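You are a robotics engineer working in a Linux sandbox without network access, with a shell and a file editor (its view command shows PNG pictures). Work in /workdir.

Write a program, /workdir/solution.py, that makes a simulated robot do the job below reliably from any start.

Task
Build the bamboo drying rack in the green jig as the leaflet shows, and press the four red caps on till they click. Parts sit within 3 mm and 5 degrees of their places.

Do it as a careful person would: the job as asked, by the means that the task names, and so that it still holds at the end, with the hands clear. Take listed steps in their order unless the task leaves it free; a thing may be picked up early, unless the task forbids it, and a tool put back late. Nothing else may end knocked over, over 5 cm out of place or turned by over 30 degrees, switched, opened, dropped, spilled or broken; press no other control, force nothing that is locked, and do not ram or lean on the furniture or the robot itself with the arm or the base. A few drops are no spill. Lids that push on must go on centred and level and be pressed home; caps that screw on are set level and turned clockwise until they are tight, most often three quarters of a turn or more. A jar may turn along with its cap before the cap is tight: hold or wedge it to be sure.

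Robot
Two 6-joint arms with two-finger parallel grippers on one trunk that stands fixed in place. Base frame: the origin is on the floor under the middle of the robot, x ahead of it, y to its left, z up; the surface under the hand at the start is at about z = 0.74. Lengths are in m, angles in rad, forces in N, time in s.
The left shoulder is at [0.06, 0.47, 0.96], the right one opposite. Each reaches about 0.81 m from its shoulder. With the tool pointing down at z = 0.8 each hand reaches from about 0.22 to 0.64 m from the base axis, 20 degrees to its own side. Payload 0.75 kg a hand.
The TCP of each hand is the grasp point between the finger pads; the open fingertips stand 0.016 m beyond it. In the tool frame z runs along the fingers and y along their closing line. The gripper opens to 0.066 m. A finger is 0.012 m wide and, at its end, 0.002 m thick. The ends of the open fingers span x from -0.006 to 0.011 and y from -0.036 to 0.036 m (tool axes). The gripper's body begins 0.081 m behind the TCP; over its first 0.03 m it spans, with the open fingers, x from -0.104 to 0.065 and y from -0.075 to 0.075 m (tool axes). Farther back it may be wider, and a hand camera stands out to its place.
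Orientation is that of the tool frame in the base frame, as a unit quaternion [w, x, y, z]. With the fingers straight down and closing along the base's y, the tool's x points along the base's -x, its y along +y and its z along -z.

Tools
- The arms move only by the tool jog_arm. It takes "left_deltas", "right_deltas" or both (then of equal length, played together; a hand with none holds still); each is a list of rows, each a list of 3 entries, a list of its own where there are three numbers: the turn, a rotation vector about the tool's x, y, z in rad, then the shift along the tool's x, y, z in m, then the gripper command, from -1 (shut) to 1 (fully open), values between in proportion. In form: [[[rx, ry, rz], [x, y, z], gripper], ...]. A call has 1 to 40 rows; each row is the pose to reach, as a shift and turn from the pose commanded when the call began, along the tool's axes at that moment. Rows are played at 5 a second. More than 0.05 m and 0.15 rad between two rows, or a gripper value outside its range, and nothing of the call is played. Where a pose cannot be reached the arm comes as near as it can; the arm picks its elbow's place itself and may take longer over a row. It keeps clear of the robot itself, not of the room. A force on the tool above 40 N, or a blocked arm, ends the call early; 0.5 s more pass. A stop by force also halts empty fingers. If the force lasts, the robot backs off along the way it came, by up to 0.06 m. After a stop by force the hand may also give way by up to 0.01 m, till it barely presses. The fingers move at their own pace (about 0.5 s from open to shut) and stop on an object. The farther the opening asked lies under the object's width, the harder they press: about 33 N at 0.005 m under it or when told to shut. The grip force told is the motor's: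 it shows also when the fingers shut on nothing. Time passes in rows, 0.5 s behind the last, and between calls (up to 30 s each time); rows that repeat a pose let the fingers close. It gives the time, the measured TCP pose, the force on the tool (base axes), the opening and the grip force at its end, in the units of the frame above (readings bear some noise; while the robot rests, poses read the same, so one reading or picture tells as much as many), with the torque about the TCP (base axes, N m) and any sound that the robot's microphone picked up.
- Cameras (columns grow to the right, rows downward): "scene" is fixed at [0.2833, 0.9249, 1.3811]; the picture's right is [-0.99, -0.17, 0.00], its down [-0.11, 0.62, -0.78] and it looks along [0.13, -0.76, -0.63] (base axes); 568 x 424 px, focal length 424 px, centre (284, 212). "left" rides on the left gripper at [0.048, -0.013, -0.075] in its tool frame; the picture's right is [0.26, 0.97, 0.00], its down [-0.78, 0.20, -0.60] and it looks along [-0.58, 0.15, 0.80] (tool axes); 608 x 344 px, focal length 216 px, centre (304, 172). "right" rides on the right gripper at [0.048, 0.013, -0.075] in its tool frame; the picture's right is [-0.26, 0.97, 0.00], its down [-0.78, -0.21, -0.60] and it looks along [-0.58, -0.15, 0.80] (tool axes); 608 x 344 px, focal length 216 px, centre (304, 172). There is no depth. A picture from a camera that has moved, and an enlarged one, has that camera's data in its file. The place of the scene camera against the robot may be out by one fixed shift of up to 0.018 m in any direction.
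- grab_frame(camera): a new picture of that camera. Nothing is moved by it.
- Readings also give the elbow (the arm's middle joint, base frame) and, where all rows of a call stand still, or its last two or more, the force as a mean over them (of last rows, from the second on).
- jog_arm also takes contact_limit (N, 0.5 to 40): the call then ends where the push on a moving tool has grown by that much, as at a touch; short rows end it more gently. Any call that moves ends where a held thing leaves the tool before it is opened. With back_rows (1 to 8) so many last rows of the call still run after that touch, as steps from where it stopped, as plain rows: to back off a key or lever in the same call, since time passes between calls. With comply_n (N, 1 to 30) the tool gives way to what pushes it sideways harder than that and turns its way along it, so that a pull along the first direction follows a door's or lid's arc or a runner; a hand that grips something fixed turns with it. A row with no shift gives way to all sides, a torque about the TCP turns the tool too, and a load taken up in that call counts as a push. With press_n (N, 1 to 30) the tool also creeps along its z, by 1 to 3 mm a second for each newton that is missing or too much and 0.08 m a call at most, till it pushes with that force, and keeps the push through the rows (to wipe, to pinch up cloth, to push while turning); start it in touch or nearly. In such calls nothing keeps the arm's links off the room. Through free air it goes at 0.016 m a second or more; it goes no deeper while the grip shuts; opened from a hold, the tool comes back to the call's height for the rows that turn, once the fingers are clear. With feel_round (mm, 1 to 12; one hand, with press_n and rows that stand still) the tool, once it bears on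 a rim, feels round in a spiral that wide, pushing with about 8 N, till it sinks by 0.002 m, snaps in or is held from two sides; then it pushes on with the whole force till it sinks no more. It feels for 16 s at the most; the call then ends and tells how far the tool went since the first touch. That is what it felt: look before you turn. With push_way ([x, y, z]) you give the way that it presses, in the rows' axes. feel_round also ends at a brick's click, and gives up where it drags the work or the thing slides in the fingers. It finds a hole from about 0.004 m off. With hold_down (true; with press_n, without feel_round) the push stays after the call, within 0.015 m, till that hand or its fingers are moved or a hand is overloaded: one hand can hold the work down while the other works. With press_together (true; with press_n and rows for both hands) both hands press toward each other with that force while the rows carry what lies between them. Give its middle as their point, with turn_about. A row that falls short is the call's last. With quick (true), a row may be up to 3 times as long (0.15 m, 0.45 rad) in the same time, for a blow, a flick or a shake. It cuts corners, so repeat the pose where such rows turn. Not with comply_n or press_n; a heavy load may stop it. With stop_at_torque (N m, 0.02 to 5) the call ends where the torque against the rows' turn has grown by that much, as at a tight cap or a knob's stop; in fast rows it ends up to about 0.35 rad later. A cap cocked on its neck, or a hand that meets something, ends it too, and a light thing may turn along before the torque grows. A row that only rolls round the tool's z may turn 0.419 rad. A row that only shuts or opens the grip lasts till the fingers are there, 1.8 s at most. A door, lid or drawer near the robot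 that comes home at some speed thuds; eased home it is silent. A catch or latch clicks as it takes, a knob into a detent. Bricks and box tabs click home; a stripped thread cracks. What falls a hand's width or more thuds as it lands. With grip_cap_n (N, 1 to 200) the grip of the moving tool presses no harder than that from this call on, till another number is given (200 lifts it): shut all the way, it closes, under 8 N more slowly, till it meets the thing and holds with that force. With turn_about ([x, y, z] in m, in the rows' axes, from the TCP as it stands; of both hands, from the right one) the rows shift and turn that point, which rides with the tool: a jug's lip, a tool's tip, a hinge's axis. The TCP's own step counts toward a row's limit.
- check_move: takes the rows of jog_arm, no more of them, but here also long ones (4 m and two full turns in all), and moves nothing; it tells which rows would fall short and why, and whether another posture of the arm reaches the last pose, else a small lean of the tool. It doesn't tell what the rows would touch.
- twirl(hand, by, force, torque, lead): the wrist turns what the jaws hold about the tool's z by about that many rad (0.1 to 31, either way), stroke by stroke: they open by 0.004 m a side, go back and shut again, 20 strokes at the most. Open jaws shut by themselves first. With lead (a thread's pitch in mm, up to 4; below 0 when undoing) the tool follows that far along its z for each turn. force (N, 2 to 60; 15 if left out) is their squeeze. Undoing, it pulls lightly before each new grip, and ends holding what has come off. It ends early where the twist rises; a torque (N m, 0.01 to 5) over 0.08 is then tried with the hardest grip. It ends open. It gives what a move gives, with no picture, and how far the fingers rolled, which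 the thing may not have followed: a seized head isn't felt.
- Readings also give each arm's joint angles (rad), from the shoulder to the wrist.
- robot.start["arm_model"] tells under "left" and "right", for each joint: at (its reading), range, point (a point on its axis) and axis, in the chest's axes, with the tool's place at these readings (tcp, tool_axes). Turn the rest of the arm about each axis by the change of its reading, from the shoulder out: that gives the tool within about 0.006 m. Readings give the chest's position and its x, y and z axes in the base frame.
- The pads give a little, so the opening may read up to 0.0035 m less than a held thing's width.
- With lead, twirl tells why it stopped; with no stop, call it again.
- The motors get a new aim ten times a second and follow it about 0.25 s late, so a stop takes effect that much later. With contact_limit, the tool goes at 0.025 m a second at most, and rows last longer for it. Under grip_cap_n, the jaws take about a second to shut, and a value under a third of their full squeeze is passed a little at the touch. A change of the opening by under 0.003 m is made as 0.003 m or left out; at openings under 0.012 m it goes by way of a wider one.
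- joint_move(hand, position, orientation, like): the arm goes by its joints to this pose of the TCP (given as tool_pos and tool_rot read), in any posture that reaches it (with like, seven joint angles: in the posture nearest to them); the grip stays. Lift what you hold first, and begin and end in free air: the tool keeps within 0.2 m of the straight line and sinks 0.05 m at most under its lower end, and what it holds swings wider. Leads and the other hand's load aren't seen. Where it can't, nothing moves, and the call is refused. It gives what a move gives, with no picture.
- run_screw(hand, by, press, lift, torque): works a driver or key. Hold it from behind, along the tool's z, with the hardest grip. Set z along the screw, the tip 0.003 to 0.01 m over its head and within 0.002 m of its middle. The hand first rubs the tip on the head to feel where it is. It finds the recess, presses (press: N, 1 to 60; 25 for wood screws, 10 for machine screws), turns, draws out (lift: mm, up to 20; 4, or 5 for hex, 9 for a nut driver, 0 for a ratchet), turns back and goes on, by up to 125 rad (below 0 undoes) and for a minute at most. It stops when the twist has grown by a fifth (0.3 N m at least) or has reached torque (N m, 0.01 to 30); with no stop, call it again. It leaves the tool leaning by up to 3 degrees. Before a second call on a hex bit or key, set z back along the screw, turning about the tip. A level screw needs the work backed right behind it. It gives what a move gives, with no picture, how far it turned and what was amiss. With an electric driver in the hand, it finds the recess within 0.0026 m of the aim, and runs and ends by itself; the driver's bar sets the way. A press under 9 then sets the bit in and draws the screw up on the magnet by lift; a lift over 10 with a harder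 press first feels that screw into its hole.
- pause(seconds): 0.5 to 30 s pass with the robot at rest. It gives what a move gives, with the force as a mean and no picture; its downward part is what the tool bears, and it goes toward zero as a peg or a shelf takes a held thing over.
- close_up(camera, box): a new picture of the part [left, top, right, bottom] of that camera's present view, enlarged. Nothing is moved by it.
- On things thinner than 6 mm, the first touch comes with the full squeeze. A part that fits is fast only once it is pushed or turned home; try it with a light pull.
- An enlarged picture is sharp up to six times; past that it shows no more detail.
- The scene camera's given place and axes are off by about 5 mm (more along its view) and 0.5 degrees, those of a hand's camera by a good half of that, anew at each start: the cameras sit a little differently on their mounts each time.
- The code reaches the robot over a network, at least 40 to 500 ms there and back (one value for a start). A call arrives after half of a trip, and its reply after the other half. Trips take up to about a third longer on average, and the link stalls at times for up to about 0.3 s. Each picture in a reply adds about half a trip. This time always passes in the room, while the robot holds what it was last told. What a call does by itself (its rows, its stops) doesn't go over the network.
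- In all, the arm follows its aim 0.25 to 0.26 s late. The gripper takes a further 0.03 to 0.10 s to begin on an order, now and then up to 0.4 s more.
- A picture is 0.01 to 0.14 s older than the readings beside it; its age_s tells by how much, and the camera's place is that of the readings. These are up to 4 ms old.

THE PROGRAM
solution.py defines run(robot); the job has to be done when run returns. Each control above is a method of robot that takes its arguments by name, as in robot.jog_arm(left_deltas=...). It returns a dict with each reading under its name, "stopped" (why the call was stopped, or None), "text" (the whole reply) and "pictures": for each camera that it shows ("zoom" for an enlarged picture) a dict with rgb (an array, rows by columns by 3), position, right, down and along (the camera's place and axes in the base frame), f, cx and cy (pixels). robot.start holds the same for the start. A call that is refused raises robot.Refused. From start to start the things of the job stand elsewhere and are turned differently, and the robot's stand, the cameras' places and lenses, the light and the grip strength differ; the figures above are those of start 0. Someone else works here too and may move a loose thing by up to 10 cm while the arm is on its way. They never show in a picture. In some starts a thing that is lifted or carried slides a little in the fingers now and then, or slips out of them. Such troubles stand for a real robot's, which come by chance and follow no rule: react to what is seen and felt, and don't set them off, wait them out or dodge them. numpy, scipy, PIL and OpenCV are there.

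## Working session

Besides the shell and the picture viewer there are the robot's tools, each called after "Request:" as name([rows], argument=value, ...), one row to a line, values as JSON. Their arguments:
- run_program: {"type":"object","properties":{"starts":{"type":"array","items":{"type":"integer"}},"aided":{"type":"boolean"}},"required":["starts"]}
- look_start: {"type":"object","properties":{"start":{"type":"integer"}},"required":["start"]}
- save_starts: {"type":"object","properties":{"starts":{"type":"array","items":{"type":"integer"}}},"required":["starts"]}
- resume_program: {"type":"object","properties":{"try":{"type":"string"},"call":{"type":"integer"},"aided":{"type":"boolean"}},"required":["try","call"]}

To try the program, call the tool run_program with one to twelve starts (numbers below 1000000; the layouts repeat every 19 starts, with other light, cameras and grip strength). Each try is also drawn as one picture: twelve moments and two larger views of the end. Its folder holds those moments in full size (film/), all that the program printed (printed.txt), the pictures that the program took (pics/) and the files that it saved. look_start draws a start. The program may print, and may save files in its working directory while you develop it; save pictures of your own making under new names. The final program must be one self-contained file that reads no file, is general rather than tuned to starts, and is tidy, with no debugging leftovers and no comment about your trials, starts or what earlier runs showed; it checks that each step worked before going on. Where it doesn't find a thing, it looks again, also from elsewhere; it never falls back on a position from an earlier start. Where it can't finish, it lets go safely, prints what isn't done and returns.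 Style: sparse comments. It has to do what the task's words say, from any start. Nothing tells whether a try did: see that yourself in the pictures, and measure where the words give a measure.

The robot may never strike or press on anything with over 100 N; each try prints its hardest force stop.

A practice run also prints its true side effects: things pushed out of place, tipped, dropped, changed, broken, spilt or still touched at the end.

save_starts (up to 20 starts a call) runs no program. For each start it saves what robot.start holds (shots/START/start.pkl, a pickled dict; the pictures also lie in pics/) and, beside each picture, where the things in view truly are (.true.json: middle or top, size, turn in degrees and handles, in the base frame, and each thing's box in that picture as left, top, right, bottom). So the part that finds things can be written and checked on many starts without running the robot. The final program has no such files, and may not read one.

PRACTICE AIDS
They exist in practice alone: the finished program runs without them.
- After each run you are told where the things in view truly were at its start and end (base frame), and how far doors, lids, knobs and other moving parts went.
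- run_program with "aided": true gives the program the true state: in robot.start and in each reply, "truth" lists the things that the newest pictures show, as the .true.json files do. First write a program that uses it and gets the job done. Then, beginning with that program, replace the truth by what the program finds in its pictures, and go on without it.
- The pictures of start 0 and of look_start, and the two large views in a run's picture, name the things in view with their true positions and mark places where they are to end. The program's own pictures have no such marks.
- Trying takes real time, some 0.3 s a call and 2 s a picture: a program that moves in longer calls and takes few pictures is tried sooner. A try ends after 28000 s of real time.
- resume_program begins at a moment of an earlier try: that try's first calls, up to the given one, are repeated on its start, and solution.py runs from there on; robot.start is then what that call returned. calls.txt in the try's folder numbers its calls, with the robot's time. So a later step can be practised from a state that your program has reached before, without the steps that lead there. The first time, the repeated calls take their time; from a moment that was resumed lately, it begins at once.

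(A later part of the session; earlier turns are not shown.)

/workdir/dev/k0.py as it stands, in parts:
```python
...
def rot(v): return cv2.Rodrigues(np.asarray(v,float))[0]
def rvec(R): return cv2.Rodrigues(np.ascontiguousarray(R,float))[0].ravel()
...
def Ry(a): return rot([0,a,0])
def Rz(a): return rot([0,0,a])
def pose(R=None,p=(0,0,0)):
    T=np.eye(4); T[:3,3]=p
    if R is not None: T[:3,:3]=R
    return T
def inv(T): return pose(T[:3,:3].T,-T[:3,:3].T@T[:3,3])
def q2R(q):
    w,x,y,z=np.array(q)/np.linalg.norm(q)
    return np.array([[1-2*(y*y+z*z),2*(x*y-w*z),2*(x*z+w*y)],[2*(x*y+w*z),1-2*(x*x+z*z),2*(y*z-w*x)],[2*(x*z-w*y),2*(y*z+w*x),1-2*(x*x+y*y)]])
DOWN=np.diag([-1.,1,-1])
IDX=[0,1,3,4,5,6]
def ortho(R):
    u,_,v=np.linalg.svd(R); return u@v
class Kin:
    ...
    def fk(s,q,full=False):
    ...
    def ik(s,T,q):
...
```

View /workdir/pics/a.png

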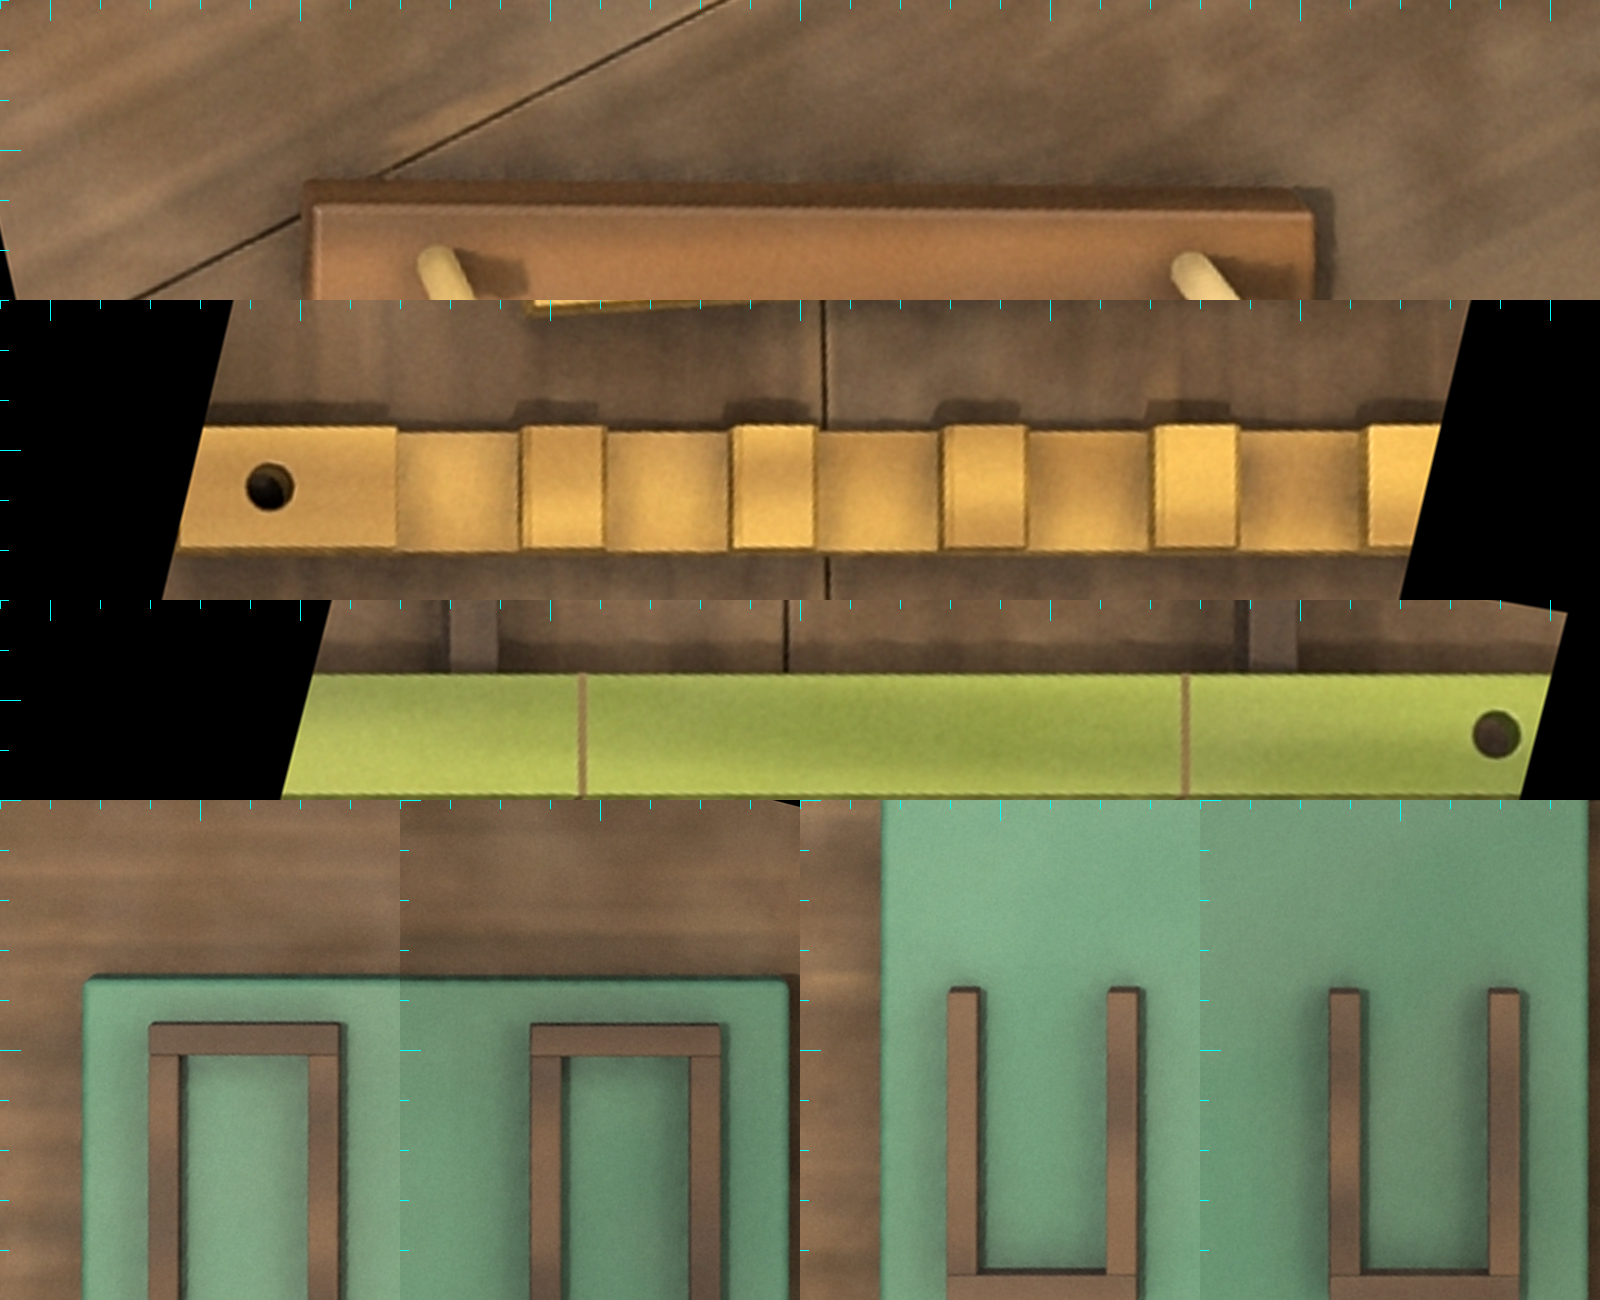

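```bash
cd /workdir; cat > dev/v0.py <<'E'
from k0 import *
TABLE,JIG,WALL,FOOT,DOWEL,RAIL,SLAT,COVER,CAP,HOLE=range(10)
def box(x0,x1,y0,y1,z0,z1,m): return (np.array([min(x0,x1),min(y0,y1),z0]),np.array([max(x0,x1),max(y0,y1),z1]),m)
def jig_boxes(a=.116,b=.155,t=.008,px=.1008,py=.122,w=.0128,wt=.006,h=.005,x0=.044):
    B=[box(-a,a,-b,b,-t,0,JIG)]
    for sx in(-1,1):
        for sy in(-1,1):
            B.append(box(sx*px,sx*(px+wt),sy*py-w-wt,sy*py+w+wt,0,h,WALL))
            for s in(-1,1): B.append(box(sx*x0,sx*px,sy*py+s*w,sy*py+s*(w+wt),0,h,WALL))
    return B
def samples(B,step=0.004,counts=None):
    P=[];D=[];cn=[];k=0
    for lo,hi,m in B:
        for ax in range(3):
            n=max(1,int((hi[ax]-lo[ax])/step)) if counts is None else counts[k]; cn.append(n); k+=1
            a,b=(ax+1)%3,(ax+2)%3
            for va in(lo[a],hi[a]):
                for vb in(lo[b],hi[b]):
                    p=np.zeros((n,3)); p[:,a]=va; p[:,b]=vb; p[:,ax]=lo[ax]+(hi[ax]-lo[ax])*(np.arange(n)+.5)/n
                    P.append(p); D.append(np.tile(np.eye(3)[ax],(n,1)))
    return np.vstack(P),np.vstack(D),cn
def cast(B,o,d):
    lo=np.array([b[0] for b in B]);hi=np.array([b[1] for b in B]);m=np.array([b[2] for b in B])
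    i=1/d[:,None,:]; t0=(lo-o)*i; t1=(hi-o)*i
    tn=np.minimum(t0,t1).max(2); tf=np.maximum(t0,t1).min(2)
    tn=np.where((tf>=tn)&(tn>0),tn,np.inf); k=tn.argmin(1); t=tn[np.arange(len(d)),k]
    return t,np.where(np.isfinite(t),m[k],TABLE)
def campose(p): return pose(ortho(np.array([p['right'],p['down'],p['along']]).T),p['position'])
def proj(p,X): return np.stack([p['cx']-.5+p['f']*X[:,0]/X[:,2],p['cy']-.5+p['f']*X[:,1]/X[:,2]],1)
def rays(p,uv): return np.c_[(uv[:,0]-p['cx']+.5)/p['f'],(uv[:,1]-p['cy']+.5)/p['f'],np.ones(len(uv))]
def green(rgb):
    c=rgb.astype('f4')+6
    return (c[...,1]-c[...,0])/(c[...,1]+c[...,0])
def measure(p,M,B,P,D,L,mask=None):
    """M: object in camera"""
    X=P@M[:3,:3].T+M[:3,3]; ok=X[:,2]>0.02
    uv=proj(p,X); tg=proj(p,X+1e-4*D@M[:3,:3].T)-uv; tg/=np.linalg.norm(tg,axis=1)[:,None]+1e-12
    n=np.c_[-tg[:,1],tg[:,0]]; H,W=p['rgb'].shape[:2]
    ok&=(uv[:,0]>3)&(uv[:,0]<W-4)&(uv[:,1]>3)&(uv[:,1]<H-4)
    I=np.where(ok)[0]; o=inv(M)[:3,3]; R=M[:3,:3]
    t,_=cast(B,o,rays(p,uv[I])@R); I=I[t>X[I,2]-3e-4]
    ms=[cast(B,o,rays(p,uv[I]+n[I]*s)@R)[1]==JIG for s in(-2.2,-.2,.2,2.2)]
    k=(ms[0]==ms[1])&(ms[2]==ms[3])&(ms[1]!=ms[2]); I=I[k]; sg=np.where(ms[2][k],1,-1)
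    nn=n[I]*sg[:,None]; s=np.arange(-L-3,L+3.01,0.5)
    prof=0
    for dt in(-1,0,1):
        q=(uv[I][:,None]+nn[:,None]*s[None,:,None]+tg[I][:,None]*dt).astype('f4')
        prof=prof+cv2.remap(p['rgb'].astype('f4'),q[...,0],q[...,1],cv2.INTER_LINEAR,borderMode=cv2.BORDER_REPLICATE)/3
    g=green(prof); d=prof[...,1]-0.93*prof[...,0]-0.1*prof[...,2]
    gr=d[:,8:-4]-d[:,4:-8]; sc=gr*(g[:,11:-1]>0.05)*(g[:,1:-11]<-0.045)
    j=sc[:,1:-1].argmax(1)+1; r=np.arange(len(j)); good=sc[r,j]>4
    a,b,c=gr[r,j-1],gr[r,j],gr[r,j+1]; off=np.clip(0.5*(a-c)/(a-2*b+c-1e-6),-1,1)
    e=s[6:-6][j]+off*.5
    return I[good],(uv[I]+nn*e[:,None])[good],nn[good],len(I)
def fit(p,M,B,P,D,Ls=(25,12,6,3,2)):
    for L in Ls:
        I,q,n,N=measure(p,M,B,P,D,L)
        for it in range(6):
            X=P[I]@M[:3,:3].T+M[:3,3]; r=((q-proj(p,X))*n).sum(1)
            g=p['f']*np.c_[n/X[:,2:],-(n*X[:,:2]).sum(1)/X[:,2]**2]
            J=np.c_[g,np.cross(X,g)]
            c=max(0.5,L*0.6**(it+1)); w=1/(1+(r/c)**2)**2
            H=(J*w[:,None]).T@J+np.diag([1e2]*3+[1e1]*3); dx=np.linalg.solve(H,(J*w[:,None]).T@r)
            M=pose(rot(dx[3:]),dx[:3])@M
    return M,dict(I=I,q=q,n=n,r=r,N=N,H=H,w=w)
def draw(p,M,P,res,s=2):
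    im=cv2.resize(p['rgb'],None,fx=s,fy=s,interpolation=cv2.INTER_CUBIC)
    for u,w in zip(res['q'],res['w']): cv2.circle(im,tuple(((u+.5)*s).astype(int)),1,(255,0,0) if w<.5 else (255,255,0),-1)
    return im
E
cat > dev/dims.py <<'E'
import pickle,sys,json; sys.path.insert(0,'/workdir/dev')
from v0 import *
from scipy.optimize import least_squares
names='a b t px py w wt h x0'.split(); x=np.array([.116,.155,.008,.1008,.122,.0128,.006,.005,.044])
groups=[]
for run,J in(('006_start1',(0.408,0.104,0.748)),('006_start9',(0.405,0.1,0.748))):
    L=pickle.load(open(f'runs/{run}/log.pkl','rb'))['log']
    groups.append([[l['pic'] for l in L[1:6]],inv(campose(L[1]['pic']))@pose(None,J)])
p=json.load(open('runs/002_start0/pics/006_zoom.json')); p={k:np.array(v) for k,v in p.items()}; p['rgb']=cv2.imread('runs/002_start0/pics/006_zoom.png')[...,::-1].copy()
groups.append([[p],inv(campose(p))@pose(None,(0.36,0.15,0.748))])
B=jig_boxes(*x); P,D,cn=samples(B,0.002)
ims=[]
for g in groups:
    g[1],res=fit(g[0][0],g[1],B,P,D,(50,30,12,6,3)); print(len(res['I']),res['N'],np.median(abs(res['r'])),(campose(g[0][0])@g[1])[:3,3]); ims.append(draw(g[0][0],g[1],P,res,1))
cv2.imwrite('pics/a.png',np.hstack(ims)[...,::-1])
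for it in range(4):
    B=jig_boxes(*x); P,D,_=samples(B,counts=cn)
    ms=[[measure(p,g[1],B,P,D,8 if it<2 else 4) for p in g[0]] for g in groups]
    def f(v):
        P,_,_=samples(jig_boxes(*v[:9]),counts=cn); out=[]
        for k,g in enumerate(groups):
            d=v[9+6*k:15+6*k]; M=g[1]@pose(rot(d[3:]),d[:3])
            for p,(I,q,n,_) in zip(g[0],ms[k]): out.append(((q-proj(p,P[I]@M[:3,:3].T+M[:3,3]))*n).sum(1))
        return np.r_[np.concatenate(out),(v[4]-.122)*1e6]
    r=least_squares(f,np.r_[x,np.zeros(18)],loss='soft_l1',f_scale=0.5,x_scale=1e-3); x=r.x[:9]
    for k,g in enumerate(groups): d=r.x[9+6*k:15+6*k]; g[1]=g[1]@pose(rot(d[3:]),d[:3])
    print(dict(zip(names,np.round(x*1e3,2).tolist())),np.median(abs(r.fun)))
E
python dev/dims.py
```

```text
1144 1177 0.28996458643258594 [0.4259 0.1072 0.7567]Traceback (most recent call last):
  File "/workdir/dev/dims.py", line 14, in <module>
    g[1],res=fit(g[0][0],g[1],B,P,D,(50,30,12,6,3)); print(len(res['I']),res['N'],np.median(abs(res['r'])),(campose(g[0][0])@g[1])[:3,3]); ims.append(draw(g[0][0],g[1],P,res,1))
             ~~~^^^^^^^^^^^^^^^^^^^^^^^^^^^^^^^^^^^
  File "/workdir/dev/v0.py", line 57, in fit
    I,q,n,N=measure(p,M,B,P,D,L)
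            ~~~~~~~^^^^^^^^^^^^^
  File "/workdir/dev/v0.py", line 48, in measure
    prof=prof+cv2.remap(p['rgb'].astype('f4'),q[...,0],q[...,1],cv2.INTER_LINEAR,borderMode=cv2.BORDER_REPLICATE)/3
              ~~~~~~~~~^^^^^^^^^^^^^^^^^^^^^^^^^^^^^^^^^^^^^^^^^^^^^^^^^^^^^^^^^^^^^^^^^^^^^^^^^^^^^^^^^^^^^^^^^^
cv2.error: OpenCV(4.12.0) /io/opencv/modules/imgproc/src/imgwarp.cpp:1703: error: (-215:Assertion failed) !_map1.empty() in function 'remap'
```

```bash
cd /workdir; sed -i "s/,('006_start9',(0.405,0.1,0.748))):/,):/; s/np.zeros(18)/np.zeros(12)/; s/(0.408,0.104,0.748)/(0.42,0.105,0.748)/" dev/dims.py; python dev/dims.py
```

```text
1143 1177 0.28862688715642804 [0.4259 0.1072 0.7567]
1163 1194 0.4387033243649554 [0.3766 0.1677 0.7439]
{'a': 114.58, 'b': 154.62, 't': 11.21, 'px': 100.94, 'py': 122.0, 'w': 12.95, 'wt': 5.69, 'h': 6.01, 'x0': 45.2} 0.18181526481691063
{'a': 114.57, 'b': 154.63, 't': 11.21, 'px': 100.93, 'py': 122.0, 'w': 12.94, 'wt': 5.7, 'h': 5.99, 'x0': 45.2} 0.1775193946324552
{'a': 114.57, 'b': 154.63, 't': 11.21, 'px': 100.93, 'py': 122.0, 'w': 12.94, 'wt': 5.7, 'h': 5.99, 'x0': 45.2} 0.17784785734859856
{'a': 114.57, 'b': 154.63, 't': 11.21, 'px': 100.93, 'py': 122.0, 'w': 12.94, 'wt': 5.7, 'h': 5.99, 'x0': 45.2} 0.1786515636610637
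```

```bash
cd /workdir; cat > dev/cal.py <<'E'
import pickle,sys,json; sys.path.insert(0,'/workdir/dev')
from v0 import *
B=jig_boxes(.1147,.1547,.0115,.1008,.122,.0128,.006,.006,.045); P,D,cn=samples(B,0.002)
out={}
for run,J in(('005_start0',(0.36,0.15,0.752)),('005_start2',(0.41,0.2,0.752))):
    d=pickle.load(open(f'runs/{run}/log.pkl','rb')); L=d['log']; ims=[]; R=[]
    p=L[0]['pic']; M,res=fit(p,inv(campose(p))@pose(None,J),B,P,D); print('scene',(campose(p)@M)[:3,3],np.degrees(rvec((campose(p)@M)[:3,:3])),len(res['I']),res['N'])
    corr=np.eye(4)
    for l in L[1:]:
        p=l['pic']; C=campose(p); M,res=fit(p,corr@inv(C)@pose(None,J),B,P,D,(30,20,12,6,3,2))
        W=C@M; cov=np.linalg.inv(res['H'])*0.3**2
        Tt=pose(q2R(l['r']['left_tool_rot']),l['r']['left_tool_pos'])
        true=pose(None,J)@inv(M)@inv(C)@Tt
        print(len(res['I']),res['N'],'%.2f'%np.median(abs(res['r'])),'dp',np.round((true[:3,3]-Tt[:3,3])*1e3,1),'dr tool',np.round(np.degrees(rvec(Tt[:3,:3].T@true[:3,:3])),2),np.round(l['r']['left_joint angles'],2)[IDX])
        R.append(dict(M=M,res=res,l={k:v for k,v in l.items() if k!='pic'},p={k:v for k,v in p.items() if k!='rgb'},X=P[res['I']]))
        ims.append(draw(p,M,P,res,1))
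    out[run]=(d['start'],R,J)
    cv2.imwrite(f'pics/{run}.png',np.vstack([np.hstack(ims[i:i+3]) for i in(0,3,6)])[...,::-1])
pickle.dump(out,open('dev/cal.pkl','wb'))
E
python dev/cal.py | awk 'NR<14 || (NR>31 && NR<45)'
```

```text
scene [0.3757 0.1756 0.7506] [ 0.534  -0.4611  0.0069] 867 1055
715 755 0.13 dp [ -2.8 -18.3   4.8] dr tool [-0.44 -1.75 -1.53] [ 0.77 -0.17  2.22  0.11  0.75  0.01]
684 772 0.12 dp [ -2.3 -18.4   4. ] dr tool [-0.92 -1.54 -1.6 ] [ 0.71  0.05  2.    0.1   0.87 -0.24]
526 804 0.09 dp [ -1.8 -19.6   2.4] dr tool [ 0.24 -1.83 -2.04] [0.78 0.27 1.53 0.08 1.35 0.72]
635 811 0.10 dp [ -0.9 -19.2   2.4] dr tool [ 0.06 -1.84 -2.11] [0.69 0.11 1.54 0.09 1.51 0.57]
733 851 0.09 dp [ -1.5 -16.8  -0.9] dr tool [ 0.4  -1.87 -2.36] [0.46 0.71 1.05 0.41 1.77 0.84]
605 719 0.10 dp [ -2.9 -20.7   4.4] dr tool [ 0.51 -1.79 -1.82] [ 0.98 -0.15  1.96 -0.18  1.16  0.71]
684 812 0.15 dp [ -1.2 -19.6   2.3] dr tool [-0.52 -1.76 -2.14] [ 0.79  0.3   1.31 -0.07  1.63  0.12]
300 709 0.75 dp [  2.5  40.6 -13. ] dr tool [11.38 -4.86  5.74] [ 0.88  0.05  1.94 -0.04  0.96  0.67]
489 661 0.23 dp [ -1.4 -16.1   3.5] dr tool [-1.56  0.07 -1.76] [ 0.55 -0.03  1.97  0.24  1.03 -1.34]
271 787 0.30 dp [  59.4  335.6 -105.7] dr tool [  0.12 -47.19   9.94] [ 0.88  0.26  1.45 -0.17  1.44 -0.71]
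598 669 0.10 dp [ -1.8 -17.6   3.9] dr tool [-1.74 -0.15 -1.91] [ 0.69 -0.    1.74  0.03  1.27 -1.26]
347 693 0.38 dp [-34.1  80.9  -1.5] dr tool [-12.45  -9.47   4.39] [ 0.5   0.38  1.44  0.25  1.38 -1.4 ]
scene [0.4032 0.2327 0.7359] [-0.1705  0.1215 -0.1781] 727 966
796 820 0.21 dp [ -6.3 -14.7   0.3] dr tool [-0.38  1.41  5.66] [ 0.77 -0.18  2.22  0.1   0.74  0.02]
795 832 0.14 dp [ -4.3 -12.1   0.8] dr tool [0.09 1.28 5.6 ] [ 0.71  0.05  2.    0.1   0.88 -0.25]
887 1085 0.16 dp [ -4.2 -16.6   2.8] dr tool [-0.98  0.83  5.36] [0.78 0.27 1.53 0.08 1.35 0.72]
935 1128 0.17 dp [ -3.6 -15.8   3. ] dr tool [-0.97  1.02  5.29] [0.69 0.12 1.54 0.09 1.51 0.57]
428 1126 0.17 dp [-53.5  -8.1   4.4] dr tool [  2.34 -11.62   7.69] [0.46 0.7  1.06 0.41 1.76 0.84]
1014 1064 0.25 dp [ -5.8 -14.7   0.9] dr tool [-0.92  0.62  5.37] [ 0.99 -0.16  1.97 -0.2   1.16  0.73]
825 905 0.16 dp [ -3.8 -12.    3.5] dr tool [-0.38  1.16  5.23] [ 0.8   0.29  1.31 -0.06  1.64  0.12]
1016 1088 0.23 dp [ -5.2 -15.4   1.7] dr tool [-0.8   0.86  5.53] [ 0.87  0.05  1.94 -0.04  0.96  0.66]
238 603 0.07 dp [-2.  10.6  0. ] dr tool [0.83 0.83 5.55] [ 0.55 -0.03  1.97  0.24  1.03 -1.34]
541 624 0.17 dp [ 0.  -8.   3.8] dr tool [0.54 0.98 5.35] [ 0.88  0.25  1.45 -0.17  1.44 -0.71]
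592 622 0.12 dp [-0.1 -6.1  1.3] dr tool [0.6  0.52 5.38] [ 0.69 -0.    1.74  0.03  1.28 -1.25]
556 613 0.16 dp [-1.5 -8.   1.3] dr tool [0.78 0.68 5.46] [ 0.5   0.37  1.44  0.25  1.38 -1.4 ]
```

```bash
cd /workdir; cat > dev/cal2.py <<'E'
import pickle,sys,json; sys.path.insert(0,'/workdir/dev')
from v0 import *
from scipy.optimize import least_squares
B=jig_boxes(.1147,.1547,.0115,.1008,.122,.0128,.006,.006,.045); P,D,cn=samples(B,0.002)
out=pickle.load(open('dev/cal.pkl','rb'))
def se(v): return pose(rot(v[3:6]),v[:3])
def grav(K,q):
    T,J,Pp,A=K.fk(q,True)
    pts=[(Pp[1]+Pp[2])/2,(Pp[2]+Pp[4])/2,Pp[4]*.5+T[:3,3]*.5]; ms=[0.8,0.7,0.9]; first=[1,2,5]
    t=np.zeros(6)
    for p,m,f in zip(pts,ms,first):
        for j in range(f+1): t[j]+=A[j]@np.cross(p-Pp[j],[0,0,-9.81*m])
    return t
res_all={}
for run,(start,R,J0) in out.items():
    K=Kin(start,'left'); L=pickle.load(open(f'runs/{run}/log.pkl','rb'))['log'][1:]
    p0=start; Tl=lambda r: pose(q2R(r['left_tool_rot']),r['left_tool_pos'])
    E=[inv(Tl(r['l']['r']))@campose(r['p']) for r in R]; Ec=pose(ortho(np.mean([e[:3,:3] for e in E],0)),np.mean([e[:3,3] for e in E],0))
    print(Ec[:3,3],np.std([e[:3,3] for e in E],0))
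    for r in R:
        r['q'],_=K.ik(campose(r['p'])@inv(Ec),np.array(r['l']['r']['left_joint angles'])[IDX]); r['g']=grav(K,r['q'])
        r['qc'],_=K.ik(r['l']['cmd'],r['q'])
    for a,b in zip(R[1:],R): a['dir']=np.sign(a['q']-b['q'])
    R[0]['dir']=np.zeros(6)
    def cam(v,r):
        q=r['q']+v[4:10]+v[10:16]*r['g']+v[22:28]*r['dir']
        return K.fk(q)@se(v[28:34])@Ec@se(v[16:22])
    def jig(v): return pose(Rz(v[3]),np.array(J0)+v[:3])
    def resid(v,r):
        M=inv(cam(v,r))@jig(v); Dm=M@inv(r['M']); return np.r_[Dm[:3,3],rvec(Dm[:3,:3])]
    def solve(sig,v,use):
        def f(v): return np.r_[np.concatenate([r['S']@resid(v,r) for r in R if use(r)]),v/sig]
        return least_squares(f,v,loss='cauchy',f_scale=3,x_scale=1e-3).x
    def setS():
        for r in R:
            cov=np.linalg.inv(r['res']['H'])*1.0**2+np.diag([1e-4]*3+[3e-4]*3)**2
            r['S']=np.linalg.cholesky(np.linalg.inv(cov)).T
    setS()
    sig=np.r_[.05,.05,.01,.05,[.1]*6,[.01]*6,[.003]*3,[.006]*3,[1e-6]*6,[1e-6]*6]
    good=lambda r: len(r['res']['I'])>0.7*r['res']['N'] and np.median(abs(r['res']['r']))<.25
    v=solve(sig,np.zeros(34),good)
    for r,l in zip(R,L):
        r['M'],r['res']=fit(l['pic'],inv(cam(v,r))@jig(v),B,P,D,(10,6,3,2))
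    setS()
    for name,s in(('offs+mount',np.r_[sig[:10],[1e-6]*6,sig[16:]]),('+grav',sig),('+dir',np.r_[sig[:22],[.02]*6,sig[28:]]),('+tool',np.r_[sig[:22],[.02]*6,[.01]*3,[.1]*3])):
        v=solve(s,v*(s>1e-5),lambda r:True)
        e=np.array([resid(v,r) for r in R]); ch=np.array([np.linalg.norm(r['S']@resid(v,r)) for r in R])
        print(run,name,'chi med %.1f max %.1f'%(np.median(ch),ch.max()),'rms mm',np.sqrt((e[:,:3]**2).mean(0))*1e3,'deg',np.degrees(np.sqrt((e[:,3:]**2).mean(0))))
        print('   jig',v[:3]*1e3,np.degrees(v[3]).round(2),'off',np.degrees(v[4:10]).round(2),'grav',np.degrees(v[10:16]).round(2),'mount',(v[16:19]*1e3).round(1),np.degrees(v[19:22]).round(2),'dir',np.degrees(v[22:28]).round(2),'tool',(v[28:31]*1e3).round(1),np.degrees(v[31:]).round(2))
    res_all[run]=(R,v,Ec)
    print('g range',np.array([r['g'] for r in R]).min(0),np.array([r['g'] for r in R]).max(0))
    print('cmd-meas*dir deg',np.degrees(np.median([(r['qc']-r['q'])*r['dir'] for r in R],0)),'bias',np.degrees(np.mean([(r['qc']-r['q']) for r in R],0)))
pickle.dump(res_all,open('dev/cal2.pkl','wb'))
E
time python dev/cal2.py
```

```text
[ 0.0476 -0.0127 -0.0747] [0.0003 0.0006 0.0002]
005_start0 offs+mount chi med 1.8 max 4.3 rms mm [0.5691 0.4191 0.3964] deg [0.0727 0.0857 0.0364]
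   jig [ 6.149  13.7911 -0.6314] -0.23 off [ 0.5   0.32 -0.36 -0.81 -1.45  2.44] grav [ 0. -0. -0.  0. -0.  0.] mount [-0.2  1.2 -2.3] [-0.26  0.   -0.01] dir [ 0.  0. -0. -0.  0.  0.] tool [ 0. -0. -0.] [-0. -0. -0.]
005_start0 +grav chi med 1.4 max 3.0 rms mm [0.5843 0.3746 0.3324] deg [0.0603 0.0826 0.0403]
   jig [ 6.4449 13.7387 -2.1565] -0.24 off [ 0.46  0.6  -0.18 -0.8  -1.57  2.39] grav [ 0.   -0.03 -0.04  0.16 -0.09 -0.  ] mount [-0.4  0.8 -1.8] [-0.29  0.02  0.01] dir [-0.  0. -0.  0.  0.  0.] tool [ 0. -0. -0.] [-0. -0. -0.]
005_start0 +dir chi med 1.5 max 2.9 rms mm [0.5762 0.3747 0.3321] deg [0.0601 0.0816 0.0412]
   jig [ 6.515  13.638  -2.1312] -0.23 off [ 0.47  0.67 -0.3  -0.8  -1.58  2.4 ] grav [ 0.   -0.03 -0.02  0.12 -0.13  0.  ] mount [-0.3  0.9 -2. ] [-0.29  0.01  0.  ] dir [-0.01  0.01 -0.   -0.    0.    0.  ] tool [ 0. -0. -0.] [-0. -0. -0.]
005_start0 +tool chi med 1.5 max 2.9 rms mm [0.5781 0.3771 0.333 ] deg [0.0604 0.0818 0.0412]
   jig [ 6.4762 13.6217 -2.0575] -0.25 off [ 0.47  0.68 -0.3  -0.8  -1.58  1.21] grav [ 0.   -0.03 -0.02  0.11 -0.14  0.  ] mount [-0.   0.1 -0.2] [-0.  0. -0.] dir [-0.01  0.01 -0.   -0.    0.    0.01] tool [ 0.  -0.3 -2.2] [-0.09 -0.28 -1.19]
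g range [ 0.      3.372   3.2881 -0.3399 -0.3178 -0.0001] [0.     8.2628 3.7492 0.1612 0.314  0.0002]
cmd-meas*dir deg [0.0475 0.3803 0.3213 0.0499 0.123  0.0831] bias [ 0.0678 -0.2712  0.1338 -0.0982 -0.0322  0.0512]
[ 0.0484 -0.0122 -0.0748] [0.0005 0.0003 0.0002]
005_start2 offs+mount chi med 2.5 max 6.3 rms mm [1.3983 1.1337 0.6308] deg [0.1876 0.1726 0.0724]
   jig [-3.0661 14.4773  0.8859] -0.12 off [ 0.5   0.14 -0.43 -0.53  1.21 -4.83] grav [-0. -0. -0.  0. -0.  0.] mount [-1.6 -2.3 -5. ] [0.31 0.05 0.08] dir [ 0. -0.  0. -0. -0. -0.] tool [ 0. -0. -0.] [-0.  0.  0.]
005_start2 +grav chi med 2.2 max 6.2 rms mm [1.4439 1.1137 0.6566] deg [0.183  0.1796 0.0794]
   jig [-2.1632 14.339   1.3281] -0.14 off [ 0.44  0.51 -0.6  -0.54  1.18 -4.91] grav [ 0.   -0.03  0.01 -0.22 -0.27  0.  ] mount [-1.7 -1.7 -5.7] [0.3  0.06 0.09] dir [ 0. -0.  0. -0. -0.  0.] tool [ 0. -0. -0.] [-0.  0.  0.]
005_start2 +dir chi med 2.2 max 6.2 rms mm [1.4149 1.0873 0.6387] deg [0.18   0.1749 0.078 ]
   jig [-2.2097 14.4755  1.3865] -0.15 off [ 0.43  0.47 -0.52 -0.53  1.2  -4.94] grav [-0.   -0.03 -0.01 -0.23 -0.26  0.  ] mount [-1.7 -1.8 -5.7] [0.29 0.06 0.09] dir [ 0.    0.    0.01 -0.01  0.    0.  ] tool [ 0. -0. -0.] [-0.  0.  0.]
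005_start2 +tool chi med 2.2 max 6.2 rms mm [1.4173 1.0867 0.6388] deg [0.1799 0.1752 0.0781]
   jig [-2.1914 14.5106  1.4606] -0.14 off [ 0.42  0.47 -0.52 -0.53  1.2  -2.49] grav [ 0.   -0.03 -0.01 -0.24 -0.27  0.  ] mount [-0.1 -0.2 -0.5] [ 0.01 -0.01  0.01] dir [ 0.    0.    0.01 -0.01  0.    0.  ] tool [ 4.3 -2.5 -3. ] [-0.03  0.3   2.48]
g range [ 0.      3.3379  3.2933 -0.341  -0.3166 -0.0001] [0.     8.2248 3.7439 0.1608 0.3154 0.0001]
cmd-meas*dir deg [ 0.0226  0.5311  0.3622 -0.0076  0.1226  0.2617] bias [ 0.0648 -0.0758 -0.0218 -0.0311 -0.09    0.0225]
real	0m25.846s
user	0m25.923s
sys	0m0.100s
```

```bash
cd /workdir; cat > dev/cal3.py <<'E'
import pickle,sys,json; sys.path.insert(0,'/workdir/dev')
from v0 import *
from scipy.optimize import least_squares
B=jig_boxes(.1147,.1547,.0115,.1008,.122,.0128,.006,.006,.045); P,D,cn=samples(B,0.002)
out=pickle.load(open('dev/cal.pkl','rb')); A=pickle.load(open('dev/cal2.pkl','rb'))
def se(v): return pose(rot(v[3:6]),v[:3])
for run,(start,_,J0) in out.items():
    K=Kin(start,'left'); R,v0,Ec=A[run]
    def f(v,per=False):
        o=[]
        for r in R:
            q=r['q']+v[4:10]+v[10:16]*r['g']+v[22:28]*np.tanh(r['g']/0.03)
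            M=inv(K.fk(q)@Ec@se(v[16:22]))@pose(Rz(v[3]),np.array(J0)+v[:3])
            s=r['res']; X=P[s['I'][::2]]@M[:3,:3].T+M[:3,3]; x=X[:,:2]/X[:,2:]; x=x*(1+v[28]+v[29]*(x**2).sum(1,keepdims=True))
            uv=x*r['p']['f']+[303.5+v[31]*100,171.5+v[32]*100]
            o.append(((s['q'][::2]-uv)*s['n'][::2]).sum(1)-v[30]*100)
        if per: return o
        return np.r_[np.concatenate(o),v/sig]
    base=np.r_[.05,.05,.01,.05,[.1]*6,[.01]*6,[.003]*3,[.006]*3,[1e-7]*6,[1e-7]*5]
    v=np.r_[v0[:22],np.zeros(11)]; v[9]=v[9]*2
    for name,idx in(('base',[]),('bias',[30]),('f',[30,28]),('k',[30,28,29]),('c',[30,28,29,31,32]),('lash',[30,28,29,31,32,25,26])):
        sig=base.copy(); sig[idx]=0.05
        r=least_squares(f,v,loss='cauchy',f_scale=0.4,x_scale=1e-3,max_nfev=15); v=r.x
        print(run,name,'cost %.0f med %.3f'%(r.cost,np.median(abs(r.fun))),'f,k,bias,c',v[28:30],v[30:]*100,'lash',np.degrees(v[25:27]))
        if name in('bias','lash'): print('   jig',v[:3]*1e3,np.degrees(v[3]).round(2),'off',np.degrees(v[4:10]).round(2),'grav',np.degrees(v[10:16]).round(3),'mount',(v[16:19]*1e3).round(1),np.degrees(v[19:22]).round(2))
    print([round(float(np.median(abs(o))),2) for o in f(v,True)])
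E
time python dev/cal3.py
```

```text
005_start0 base cost 478 med 0.180 f,k,bias,c [ 0. -0.] [-0. -0.  0.] lash [-0.  0.]
005_start0 bias cost 467 med 0.202 f,k,bias,c [ 0. -0.] [-0.0773 -0.      0.    ] lash [-0.  0.]
   jig [ 7.0566 14.5353 -1.966 ] -0.2 off [ 0.34  0.73 -0.16 -0.82 -1.56  2.31] grav [-0.    -0.029 -0.067  0.092 -0.166  0.002] mount [-0.3  1.  -2.5] [-0.32 -0.   -0.  ]
005_start0 f cost 467 med 0.198 f,k,bias,c [ 0.0015 -0.    ] [-0.0752 -0.      0.    ] lash [-0.  0.]
005_start0 k cost 466 med 0.201 f,k,bias,c [-0.0002 -0.0017] [-0.0832 -0.      0.    ] lash [-0.  0.]
005_start0 c cost 460 med 0.199 f,k,bias,c [-0.0012 -0.0049] [-0.0845 -0.2867  1.2608] lash [-0.  0.]
005_start0 lash cost 460 med 0.200 f,k,bias,c [-0.0013 -0.005 ] [-0.0848 -0.3011  1.2721] lash [-0.0023  0.006 ]
   jig [ 7.195  14.188  -1.7359] -0.2 off [ 0.36  0.83 -0.25 -0.82 -1.56  2.32] grav [-0.    -0.036 -0.061  0.011 -0.241  0.002] mount [-0.5  1.4 -2.3] [-0.63 -0.02 -0.02]
[0.21, 0.22, 0.17, 0.21, 0.17, 0.15, 0.14, 0.25, 0.25, 0.14, 0.2, 0.16, 0.17, 0.19, 0.18, 0.12, 0.27, 0.16, 0.19, 0.23, 0.17, 0.21, 0.23, 0.22, 0.15, 0.18, 0.32, 0.35, 0.2, 0.29]
005_start2 base cost 640 med 0.231 f,k,bias,c [0. 0.] [-0. -0.  0.] lash [-0.  0.]
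005_start2 bias cost 625 med 0.241 f,k,bias,c [0. 0.] [-0.0917 -0.     -0.    ] lash [-0.  0.]
   jig [-1.8051 14.0705  0.5455] -0.06 off [ 0.44  0.58 -0.81 -0.55  1.14 -4.87] grav [-0.    -0.046  0.066 -0.182 -0.233  0.002] mount [-1.8 -2.5 -4.8] [0.26 0.07 0.06]
005_start2 f cost 624 med 0.240 f,k,bias,c [0.0011 0.    ] [-0.0897 -0.      0.    ] lash [-0.  0.]
005_start2 k cost 620 med 0.235 f,k,bias,c [0.0034 0.0029] [-0.0924 -0.     -0.    ] lash [-0.  0.]
005_start2 c cost 616 med 0.237 f,k,bias,c [0.0023 0.0013] [-0.097  -0.5642 -0.0493] lash [-0.  0.]
005_start2 lash cost 615 med 0.236 f,k,bias,c [0.0019 0.0008] [-0.0981 -0.6525  0.0076] lash [-0.0056  0.0148]
   jig [-1.8858 13.9782  0.2505] -0.05 off [ 0.45  0.52 -0.83 -0.55  1.09 -4.88] grav [ 0.    -0.038  0.089 -0.102 -0.282  0.002] mount [-2.2 -2.3 -5.4] [0.31 0.01 0.02]
[0.43, 0.29, 0.2, 0.23, 0.24, 0.34, 0.23, 0.39, 0.19, 0.18, 0.3, 0.23, 0.24, 0.18, 0.22, 0.19, 0.34, 0.22, 0.21, 0.27, 0.22, 0.28, 0.17, 0.38, 0.22, 0.17, 0.25, 0.25, 0.18, 0.21]
real	0m17.672s
user	0m24.493s
sys	0m0.172s
```

```bash
cd /workdir; cat > dev/e4.py <<'E'
import pickle
def run(robot):
    s=robot.start; log=[]
    K={h:Kin(s,h) for h in('left','right')}
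    cmd={h:pose(q2R(s[h+'_tool_rot']),s[h+'_tool_pos']) for h in K}
    def rows_for(h,T,hold):
        D=inv(cmd[h])@T; rv=rvec(D[:3,:3]); d=D[:3,3]
        n=int(max(1,np.ceil(np.linalg.norm(d)/0.035),np.ceil(np.linalg.norm(rv)/0.13)))
        rows=[[(rv*i/n).tolist(),(d*i/n).tolist(),1] for i in range(1,n+1)]
        cmd[h]=T
        return rows+[rows[-1]]*hold
    q0={'left':K['left'].ik(pose(Rz(-.3)@Ry(-.2)@DOWN,[0.42,0.17,0.86]),K['left'].q0)[0],'right':K['right'].ik(pose(Ry(-.3)@DOWN,[0.42,-0.2,0.86]),K['right'].q0)[0]}
    for h in K: robot.jog_arm(**{h+'_deltas':rows_for(h,K[h].fk(q0[h]),3)})
    seq=[0.1*i for i in range(15)]+[1.4-0.1*i for i in range(1,29)]+[-1.4+0.2*i for i in range(1,15)]+[0,0,0,0,2,2,2,2,-2,-2,-2,-2]
    for a in seq:
        qc={h:q0[h]+np.radians(a) for h in K}
        r=robot.jog_arm(**{h+'_deltas':rows_for(h,K[h].fk(qc[h]),0) for h in K})
        log.append((a,qc,{k:v for k,v in r.items() if k not in('pictures','text')}))
    pickle.dump(dict(start={k:v for k,v in s.items() if k!='pictures'},log=log,q0=q0),open('log.pkl','wb'))
E
cat dev/k0.py dev/e4.py > solution.py
cat > dev/plot.py <<'E'
import cv2,numpy as np
COL=[(255,0,0),(0,140,0),(0,0,255),(200,0,200),(0,160,200),(0,0,0),(120,120,120),(255,160,0),(0,200,120),(120,60,0)]
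def plot(series,W=300,H=260,title='',lim=None,line=True):
    im=np.full((H,W,3),255,'u1')
    X=np.concatenate([np.asarray(s[0],float) for s in series]);Y=np.concatenate([np.asarray(s[1],float) for s in series])
    x0,x1,y0,y1=lim or (X.min(),X.max()+1e-9,Y.min(),Y.max()+1e-9)
    f=lambda x,y:(int(30+(x-x0)/(x1-x0)*(W-40)),int(H-18-(y-y0)/(y1-y0)*(H-36)))
    cv2.line(im,f(x0,0),f(x1,0),(200,200,200));cv2.line(im,f(0,y0),f(0,y1),(200,200,200))
    for s,c in zip(series,COL*5):
        pts=[f(x,y) for x,y in zip(*s)]
        if line:
            for a,b in zip(pts,pts[1:]): cv2.line(im,a,b,c,1)
        for a in pts: cv2.circle(im,a,2 if line else 0,c,-1)
    t=lambda s,p: cv2.putText(im,s,p,0,0.38,(0,0,0))
    t(title,(60,10));t('%.3g'%y1,(0,18));t('%.3g'%y0,(0,H-20));t('%.3g'%x0,(25,H-4));t('%.3g'%x1,(W-35,H-4))
    return im
E
cat > dev/fr.py <<'E'
import pickle,sys,glob; sys.path.insert(0,'/workdir/dev')
from k0 import *; from plot import *
def getq(K,r,h):
    q=np.array(r[h+'_joint angles'])[IDX]; T=pose(q2R(r[h+'_tool_rot']),r[h+'_tool_pos'])
    F,J,_,_=K.fk(q,True); e=np.r_[T[:3,3]-F[:3,3],rvec(T[:3,:3]@F[:3,:3].T)]; w=1/np.r_[[6e-5]*3,[7e-4]*3]**2
    return q+np.linalg.solve(J.T@(J*w[:,None])+np.eye(6)/4e-4**2,J.T@(w*e)),J,e
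S=[[] for _ in range(6)];S2=[[] for _ in range(6)]
for run in sorted(glob.glob('runs/007*')):
    d=pickle.load(open(run+'/log.pkl','rb'))
    for h in('left','right'):
        K=Kin(d['start'],h); A=[];E=[];Tq=[];ee=[]
        for a,qc,r in d['log']:
            q,J,e=getq(K,r,h); A.append(a);E.append(np.degrees(qc[h]-q)); Tq.append(J.T@np.r_[r[h+'_wrist_force'],r[h+'_wrist_torque']]); ee.append(e)
        E=np.array(E);Tq=np.array(Tq)
        print(run,h,'kp',[round(np.polyfit(np.radians(E[:,j]),Tq[:,j],1)[0]) for j in range(6)],'fk err',np.mean(ee,0)*1e3,np.std(ee,0)*1e3)
        for j in range(6): S[j].append((np.arange(len(A)),E[:,j]))
cv2.imwrite('pics/a.png',np.vstack([np.hstack([plot(S[j],560,300,'joint %d cmd-q deg'%j) for j in r]) for r in((0,1,2),(3,4,5))]))
E
```

```text
(no output)
```

Request:
run_program(starts=[3,5])

```text
start 3: the program ran to its end; ended at 65 s after 71 calls; force stops 0; side effects: none; picture: runs/007_start3/film.png
truly, at the start (base frame, m): dowelled foot middle [0.596, 0.17, 0.767], turned 180.0 degrees; notched rail middle [0.474, 0.316, 0.748], turned -7.0 degrees; green cover strip middle [0.436, 0.432, 0.756], turned 4.0 degrees; dowelled foot middle [0.61, -0.051, 0.767], turned 34.0 degrees; notched rail middle [0.405, 0.377, 0.748], turned 1.0 degrees; green cover strip middle [0.404, 0.532, 0.744], turned 0.0 degrees; bamboo slat middle [0.397, -0.097, 0.756], turned 2.0 degrees; bamboo slat middle [0.405, -0.146, 0.756], turned 0.0 degrees; bamboo slat middle [0.429, -0.201, 0.756], turned -5.0 degrees; bamboo slat middle [0.392, -0.266, 0.756], turned -1.0 degrees; bamboo slat middle [0.405, -0.308, 0.756], turned 0.0 degrees; dowel cap middle [0.533, -0.328, 0.749], turned -180.0 degrees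; dowel cap middle [0.327, -0.367, 0.749], turned -70.0 degrees; dowel cap middle [0.571, -0.195, 0.749], turned 135.0 degrees; dowel cap middle [0.427, -0.351, 0.749], turned 98.0 degrees; red cracker pack middle [0.36, -0.425, 0.75], turned -2.0 degrees
truly, at the end (base frame, m): dowelled foot middle [0.596, 0.17, 0.767], turned 180.0 degrees; notched rail middle [0.474, 0.316, 0.748], turned -7.0 degrees; green cover strip middle [0.436, 0.432, 0.756], turned 4.0 degrees; dowelled foot middle [0.61, -0.051, 0.767], turned 34.0 degrees; notched rail middle [0.405, 0.377, 0.748], turned 1.0 degrees; green cover strip middle [0.404, 0.532, 0.744], turned 0.0 degrees; bamboo slat middle [0.397, -0.097, 0.756], turned 2.0 degrees; bamboo slat middle [0.405, -0.146, 0.756], turned 0.0 degrees; bamboo slat middle [0.429, -0.201, 0.756], turned -5.0 degrees; bamboo slat middle [0.392, -0.266, 0.756], turned -1.0 degrees; bamboo slat middle [0.405, -0.308, 0.756], turned 0.0 degrees; dowel cap middle [0.533, -0.328, 0.749], turned -180.0 degrees; dowel cap middle [0.327, -0.367, 0.749], turned -70.0 degrees; dowel cap middle [0.571, -0.195, 0.749], turned 135.0 degrees; dowel cap middle [0.427, -0.351, 0.749], turned 98.0 degrees; red cracker pack middle [0.36, -0.425, 0.75], turned -2.0 degrees

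start 5: the program ran to its end; ended at 68 s after 71 calls; force stops 0; side effects: none; picture: runs/007_start5/film.png
truly, at the start (base frame, m): dowelled foot middle [0.589, 0.156, 0.767], turned -17.0 degrees; notched rail middle [0.444, 0.327, 0.748], turned 0.0 degrees; green cover strip middle [0.43, 0.439, 0.756], turned 2.0 degrees; dowelled foot middle [0.578, -0.11, 0.767], turned -10.0 degrees; notched rail middle [0.447, 0.371, 0.748], turned 0.0 degrees; green cover strip middle [0.402, 0.495, 0.756], turned 4.0 degrees; bamboo slat middle [0.423, -0.1, 0.756], turned 1.0 degrees; bamboo slat middle [0.403, -0.153, 0.756], turned 1.0 degrees; bamboo slat middle [0.404, -0.212, 0.756], turned 0.0 degrees; bamboo slat middle [0.414, -0.269, 0.756], turned 0.0 degrees; bamboo slat middle [0.435, -0.338, 0.753], turned 15.0 degrees; dowel cap middle [0.645, -0.111, 0.749], turned 174.0 degrees; dowel cap middle [0.392, -0.05, 0.749], turned 160.0 degrees; dowel cap middle [0.659, 0.112, 0.749], turned 101.0 degrees; dowel cap middle [0.62, -0.29, 0.749], turned -46.0 degrees; red cracker pack middle [0.36, -0.425, 0.75], turned -2.0 degrees
truly, at the end (base frame, m): dowelled foot middle [0.589, 0.156, 0.767], turned -17.0 degrees; notched rail middle [0.444, 0.327, 0.748], turned 0.0 degrees; green cover strip middle [0.43, 0.439, 0.756], turned 2.0 degrees; dowelled foot middle [0.578, -0.11, 0.767], turned -10.0 degrees; notched rail middle [0.447, 0.371, 0.748], turned 0.0 degrees; green cover strip middle [0.402, 0.495, 0.756], turned 4.0 degrees; bamboo slat middle [0.423, -0.1, 0.756], turned 1.0 degrees; bamboo slat middle [0.403, -0.153, 0.756], turned 1.0 degrees; bamboo slat middle [0.404, -0.212, 0.756], turned 0.0 degrees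; bamboo slat middle [0.414, -0.269, 0.756], turned 0.0 degrees; bamboo slat middle [0.435, -0.338, 0.753], turned 15.0 degrees; dowel cap middle [0.645, -0.111, 0.749], turned 174.0 degrees; dowel cap middle [0.392, -0.05, 0.749], turned 160.0 degrees; dowel cap middle [0.659, 0.112, 0.749], turned 101.0 degrees; dowel cap middle [0.62, -0.29, 0.749], turned -46.0 degrees; red cracker pack middle [0.36, -0.425, 0.75], turned -2.0 degrees
```

```bash
cd /workdir; python dev/fr.py
```

```text
runs/007_start3 left kp [-2, -89, -102, -8, -66, -4] fk err [ 0.0301  0.0532  0.015  -0.1358 -0.1229 -0.1   ] [0.2837 0.2914 0.3247 1.0176 1.221  1.2392]
runs/007_start3 right kp [-27, -83, -87, -17, -25, -2] fk err [ 0.2151  0.0505 -0.1372 -0.2712  0.0899 -0.1619] [0.2807 0.2515 0.3096 1.1617 1.2329 0.9834]
runs/007_start5 left kp [-6, -97, -77, -8, -44, -3] fk err [ 0.0844  0.1737 -0.2015  0.0169  0.0823  0.285 ] [0.2761 0.2945 0.3272 1.1087 0.9625 1.1093]
runs/007_start5 right kp [-10, -92, -91, -18, -56, -1] fk err [ 0.0671  0.1142  0.0273 -0.0433  0.2078  0.2494] [0.2589 0.2758 0.2943 0.9626 0.9731 1.0111]
```

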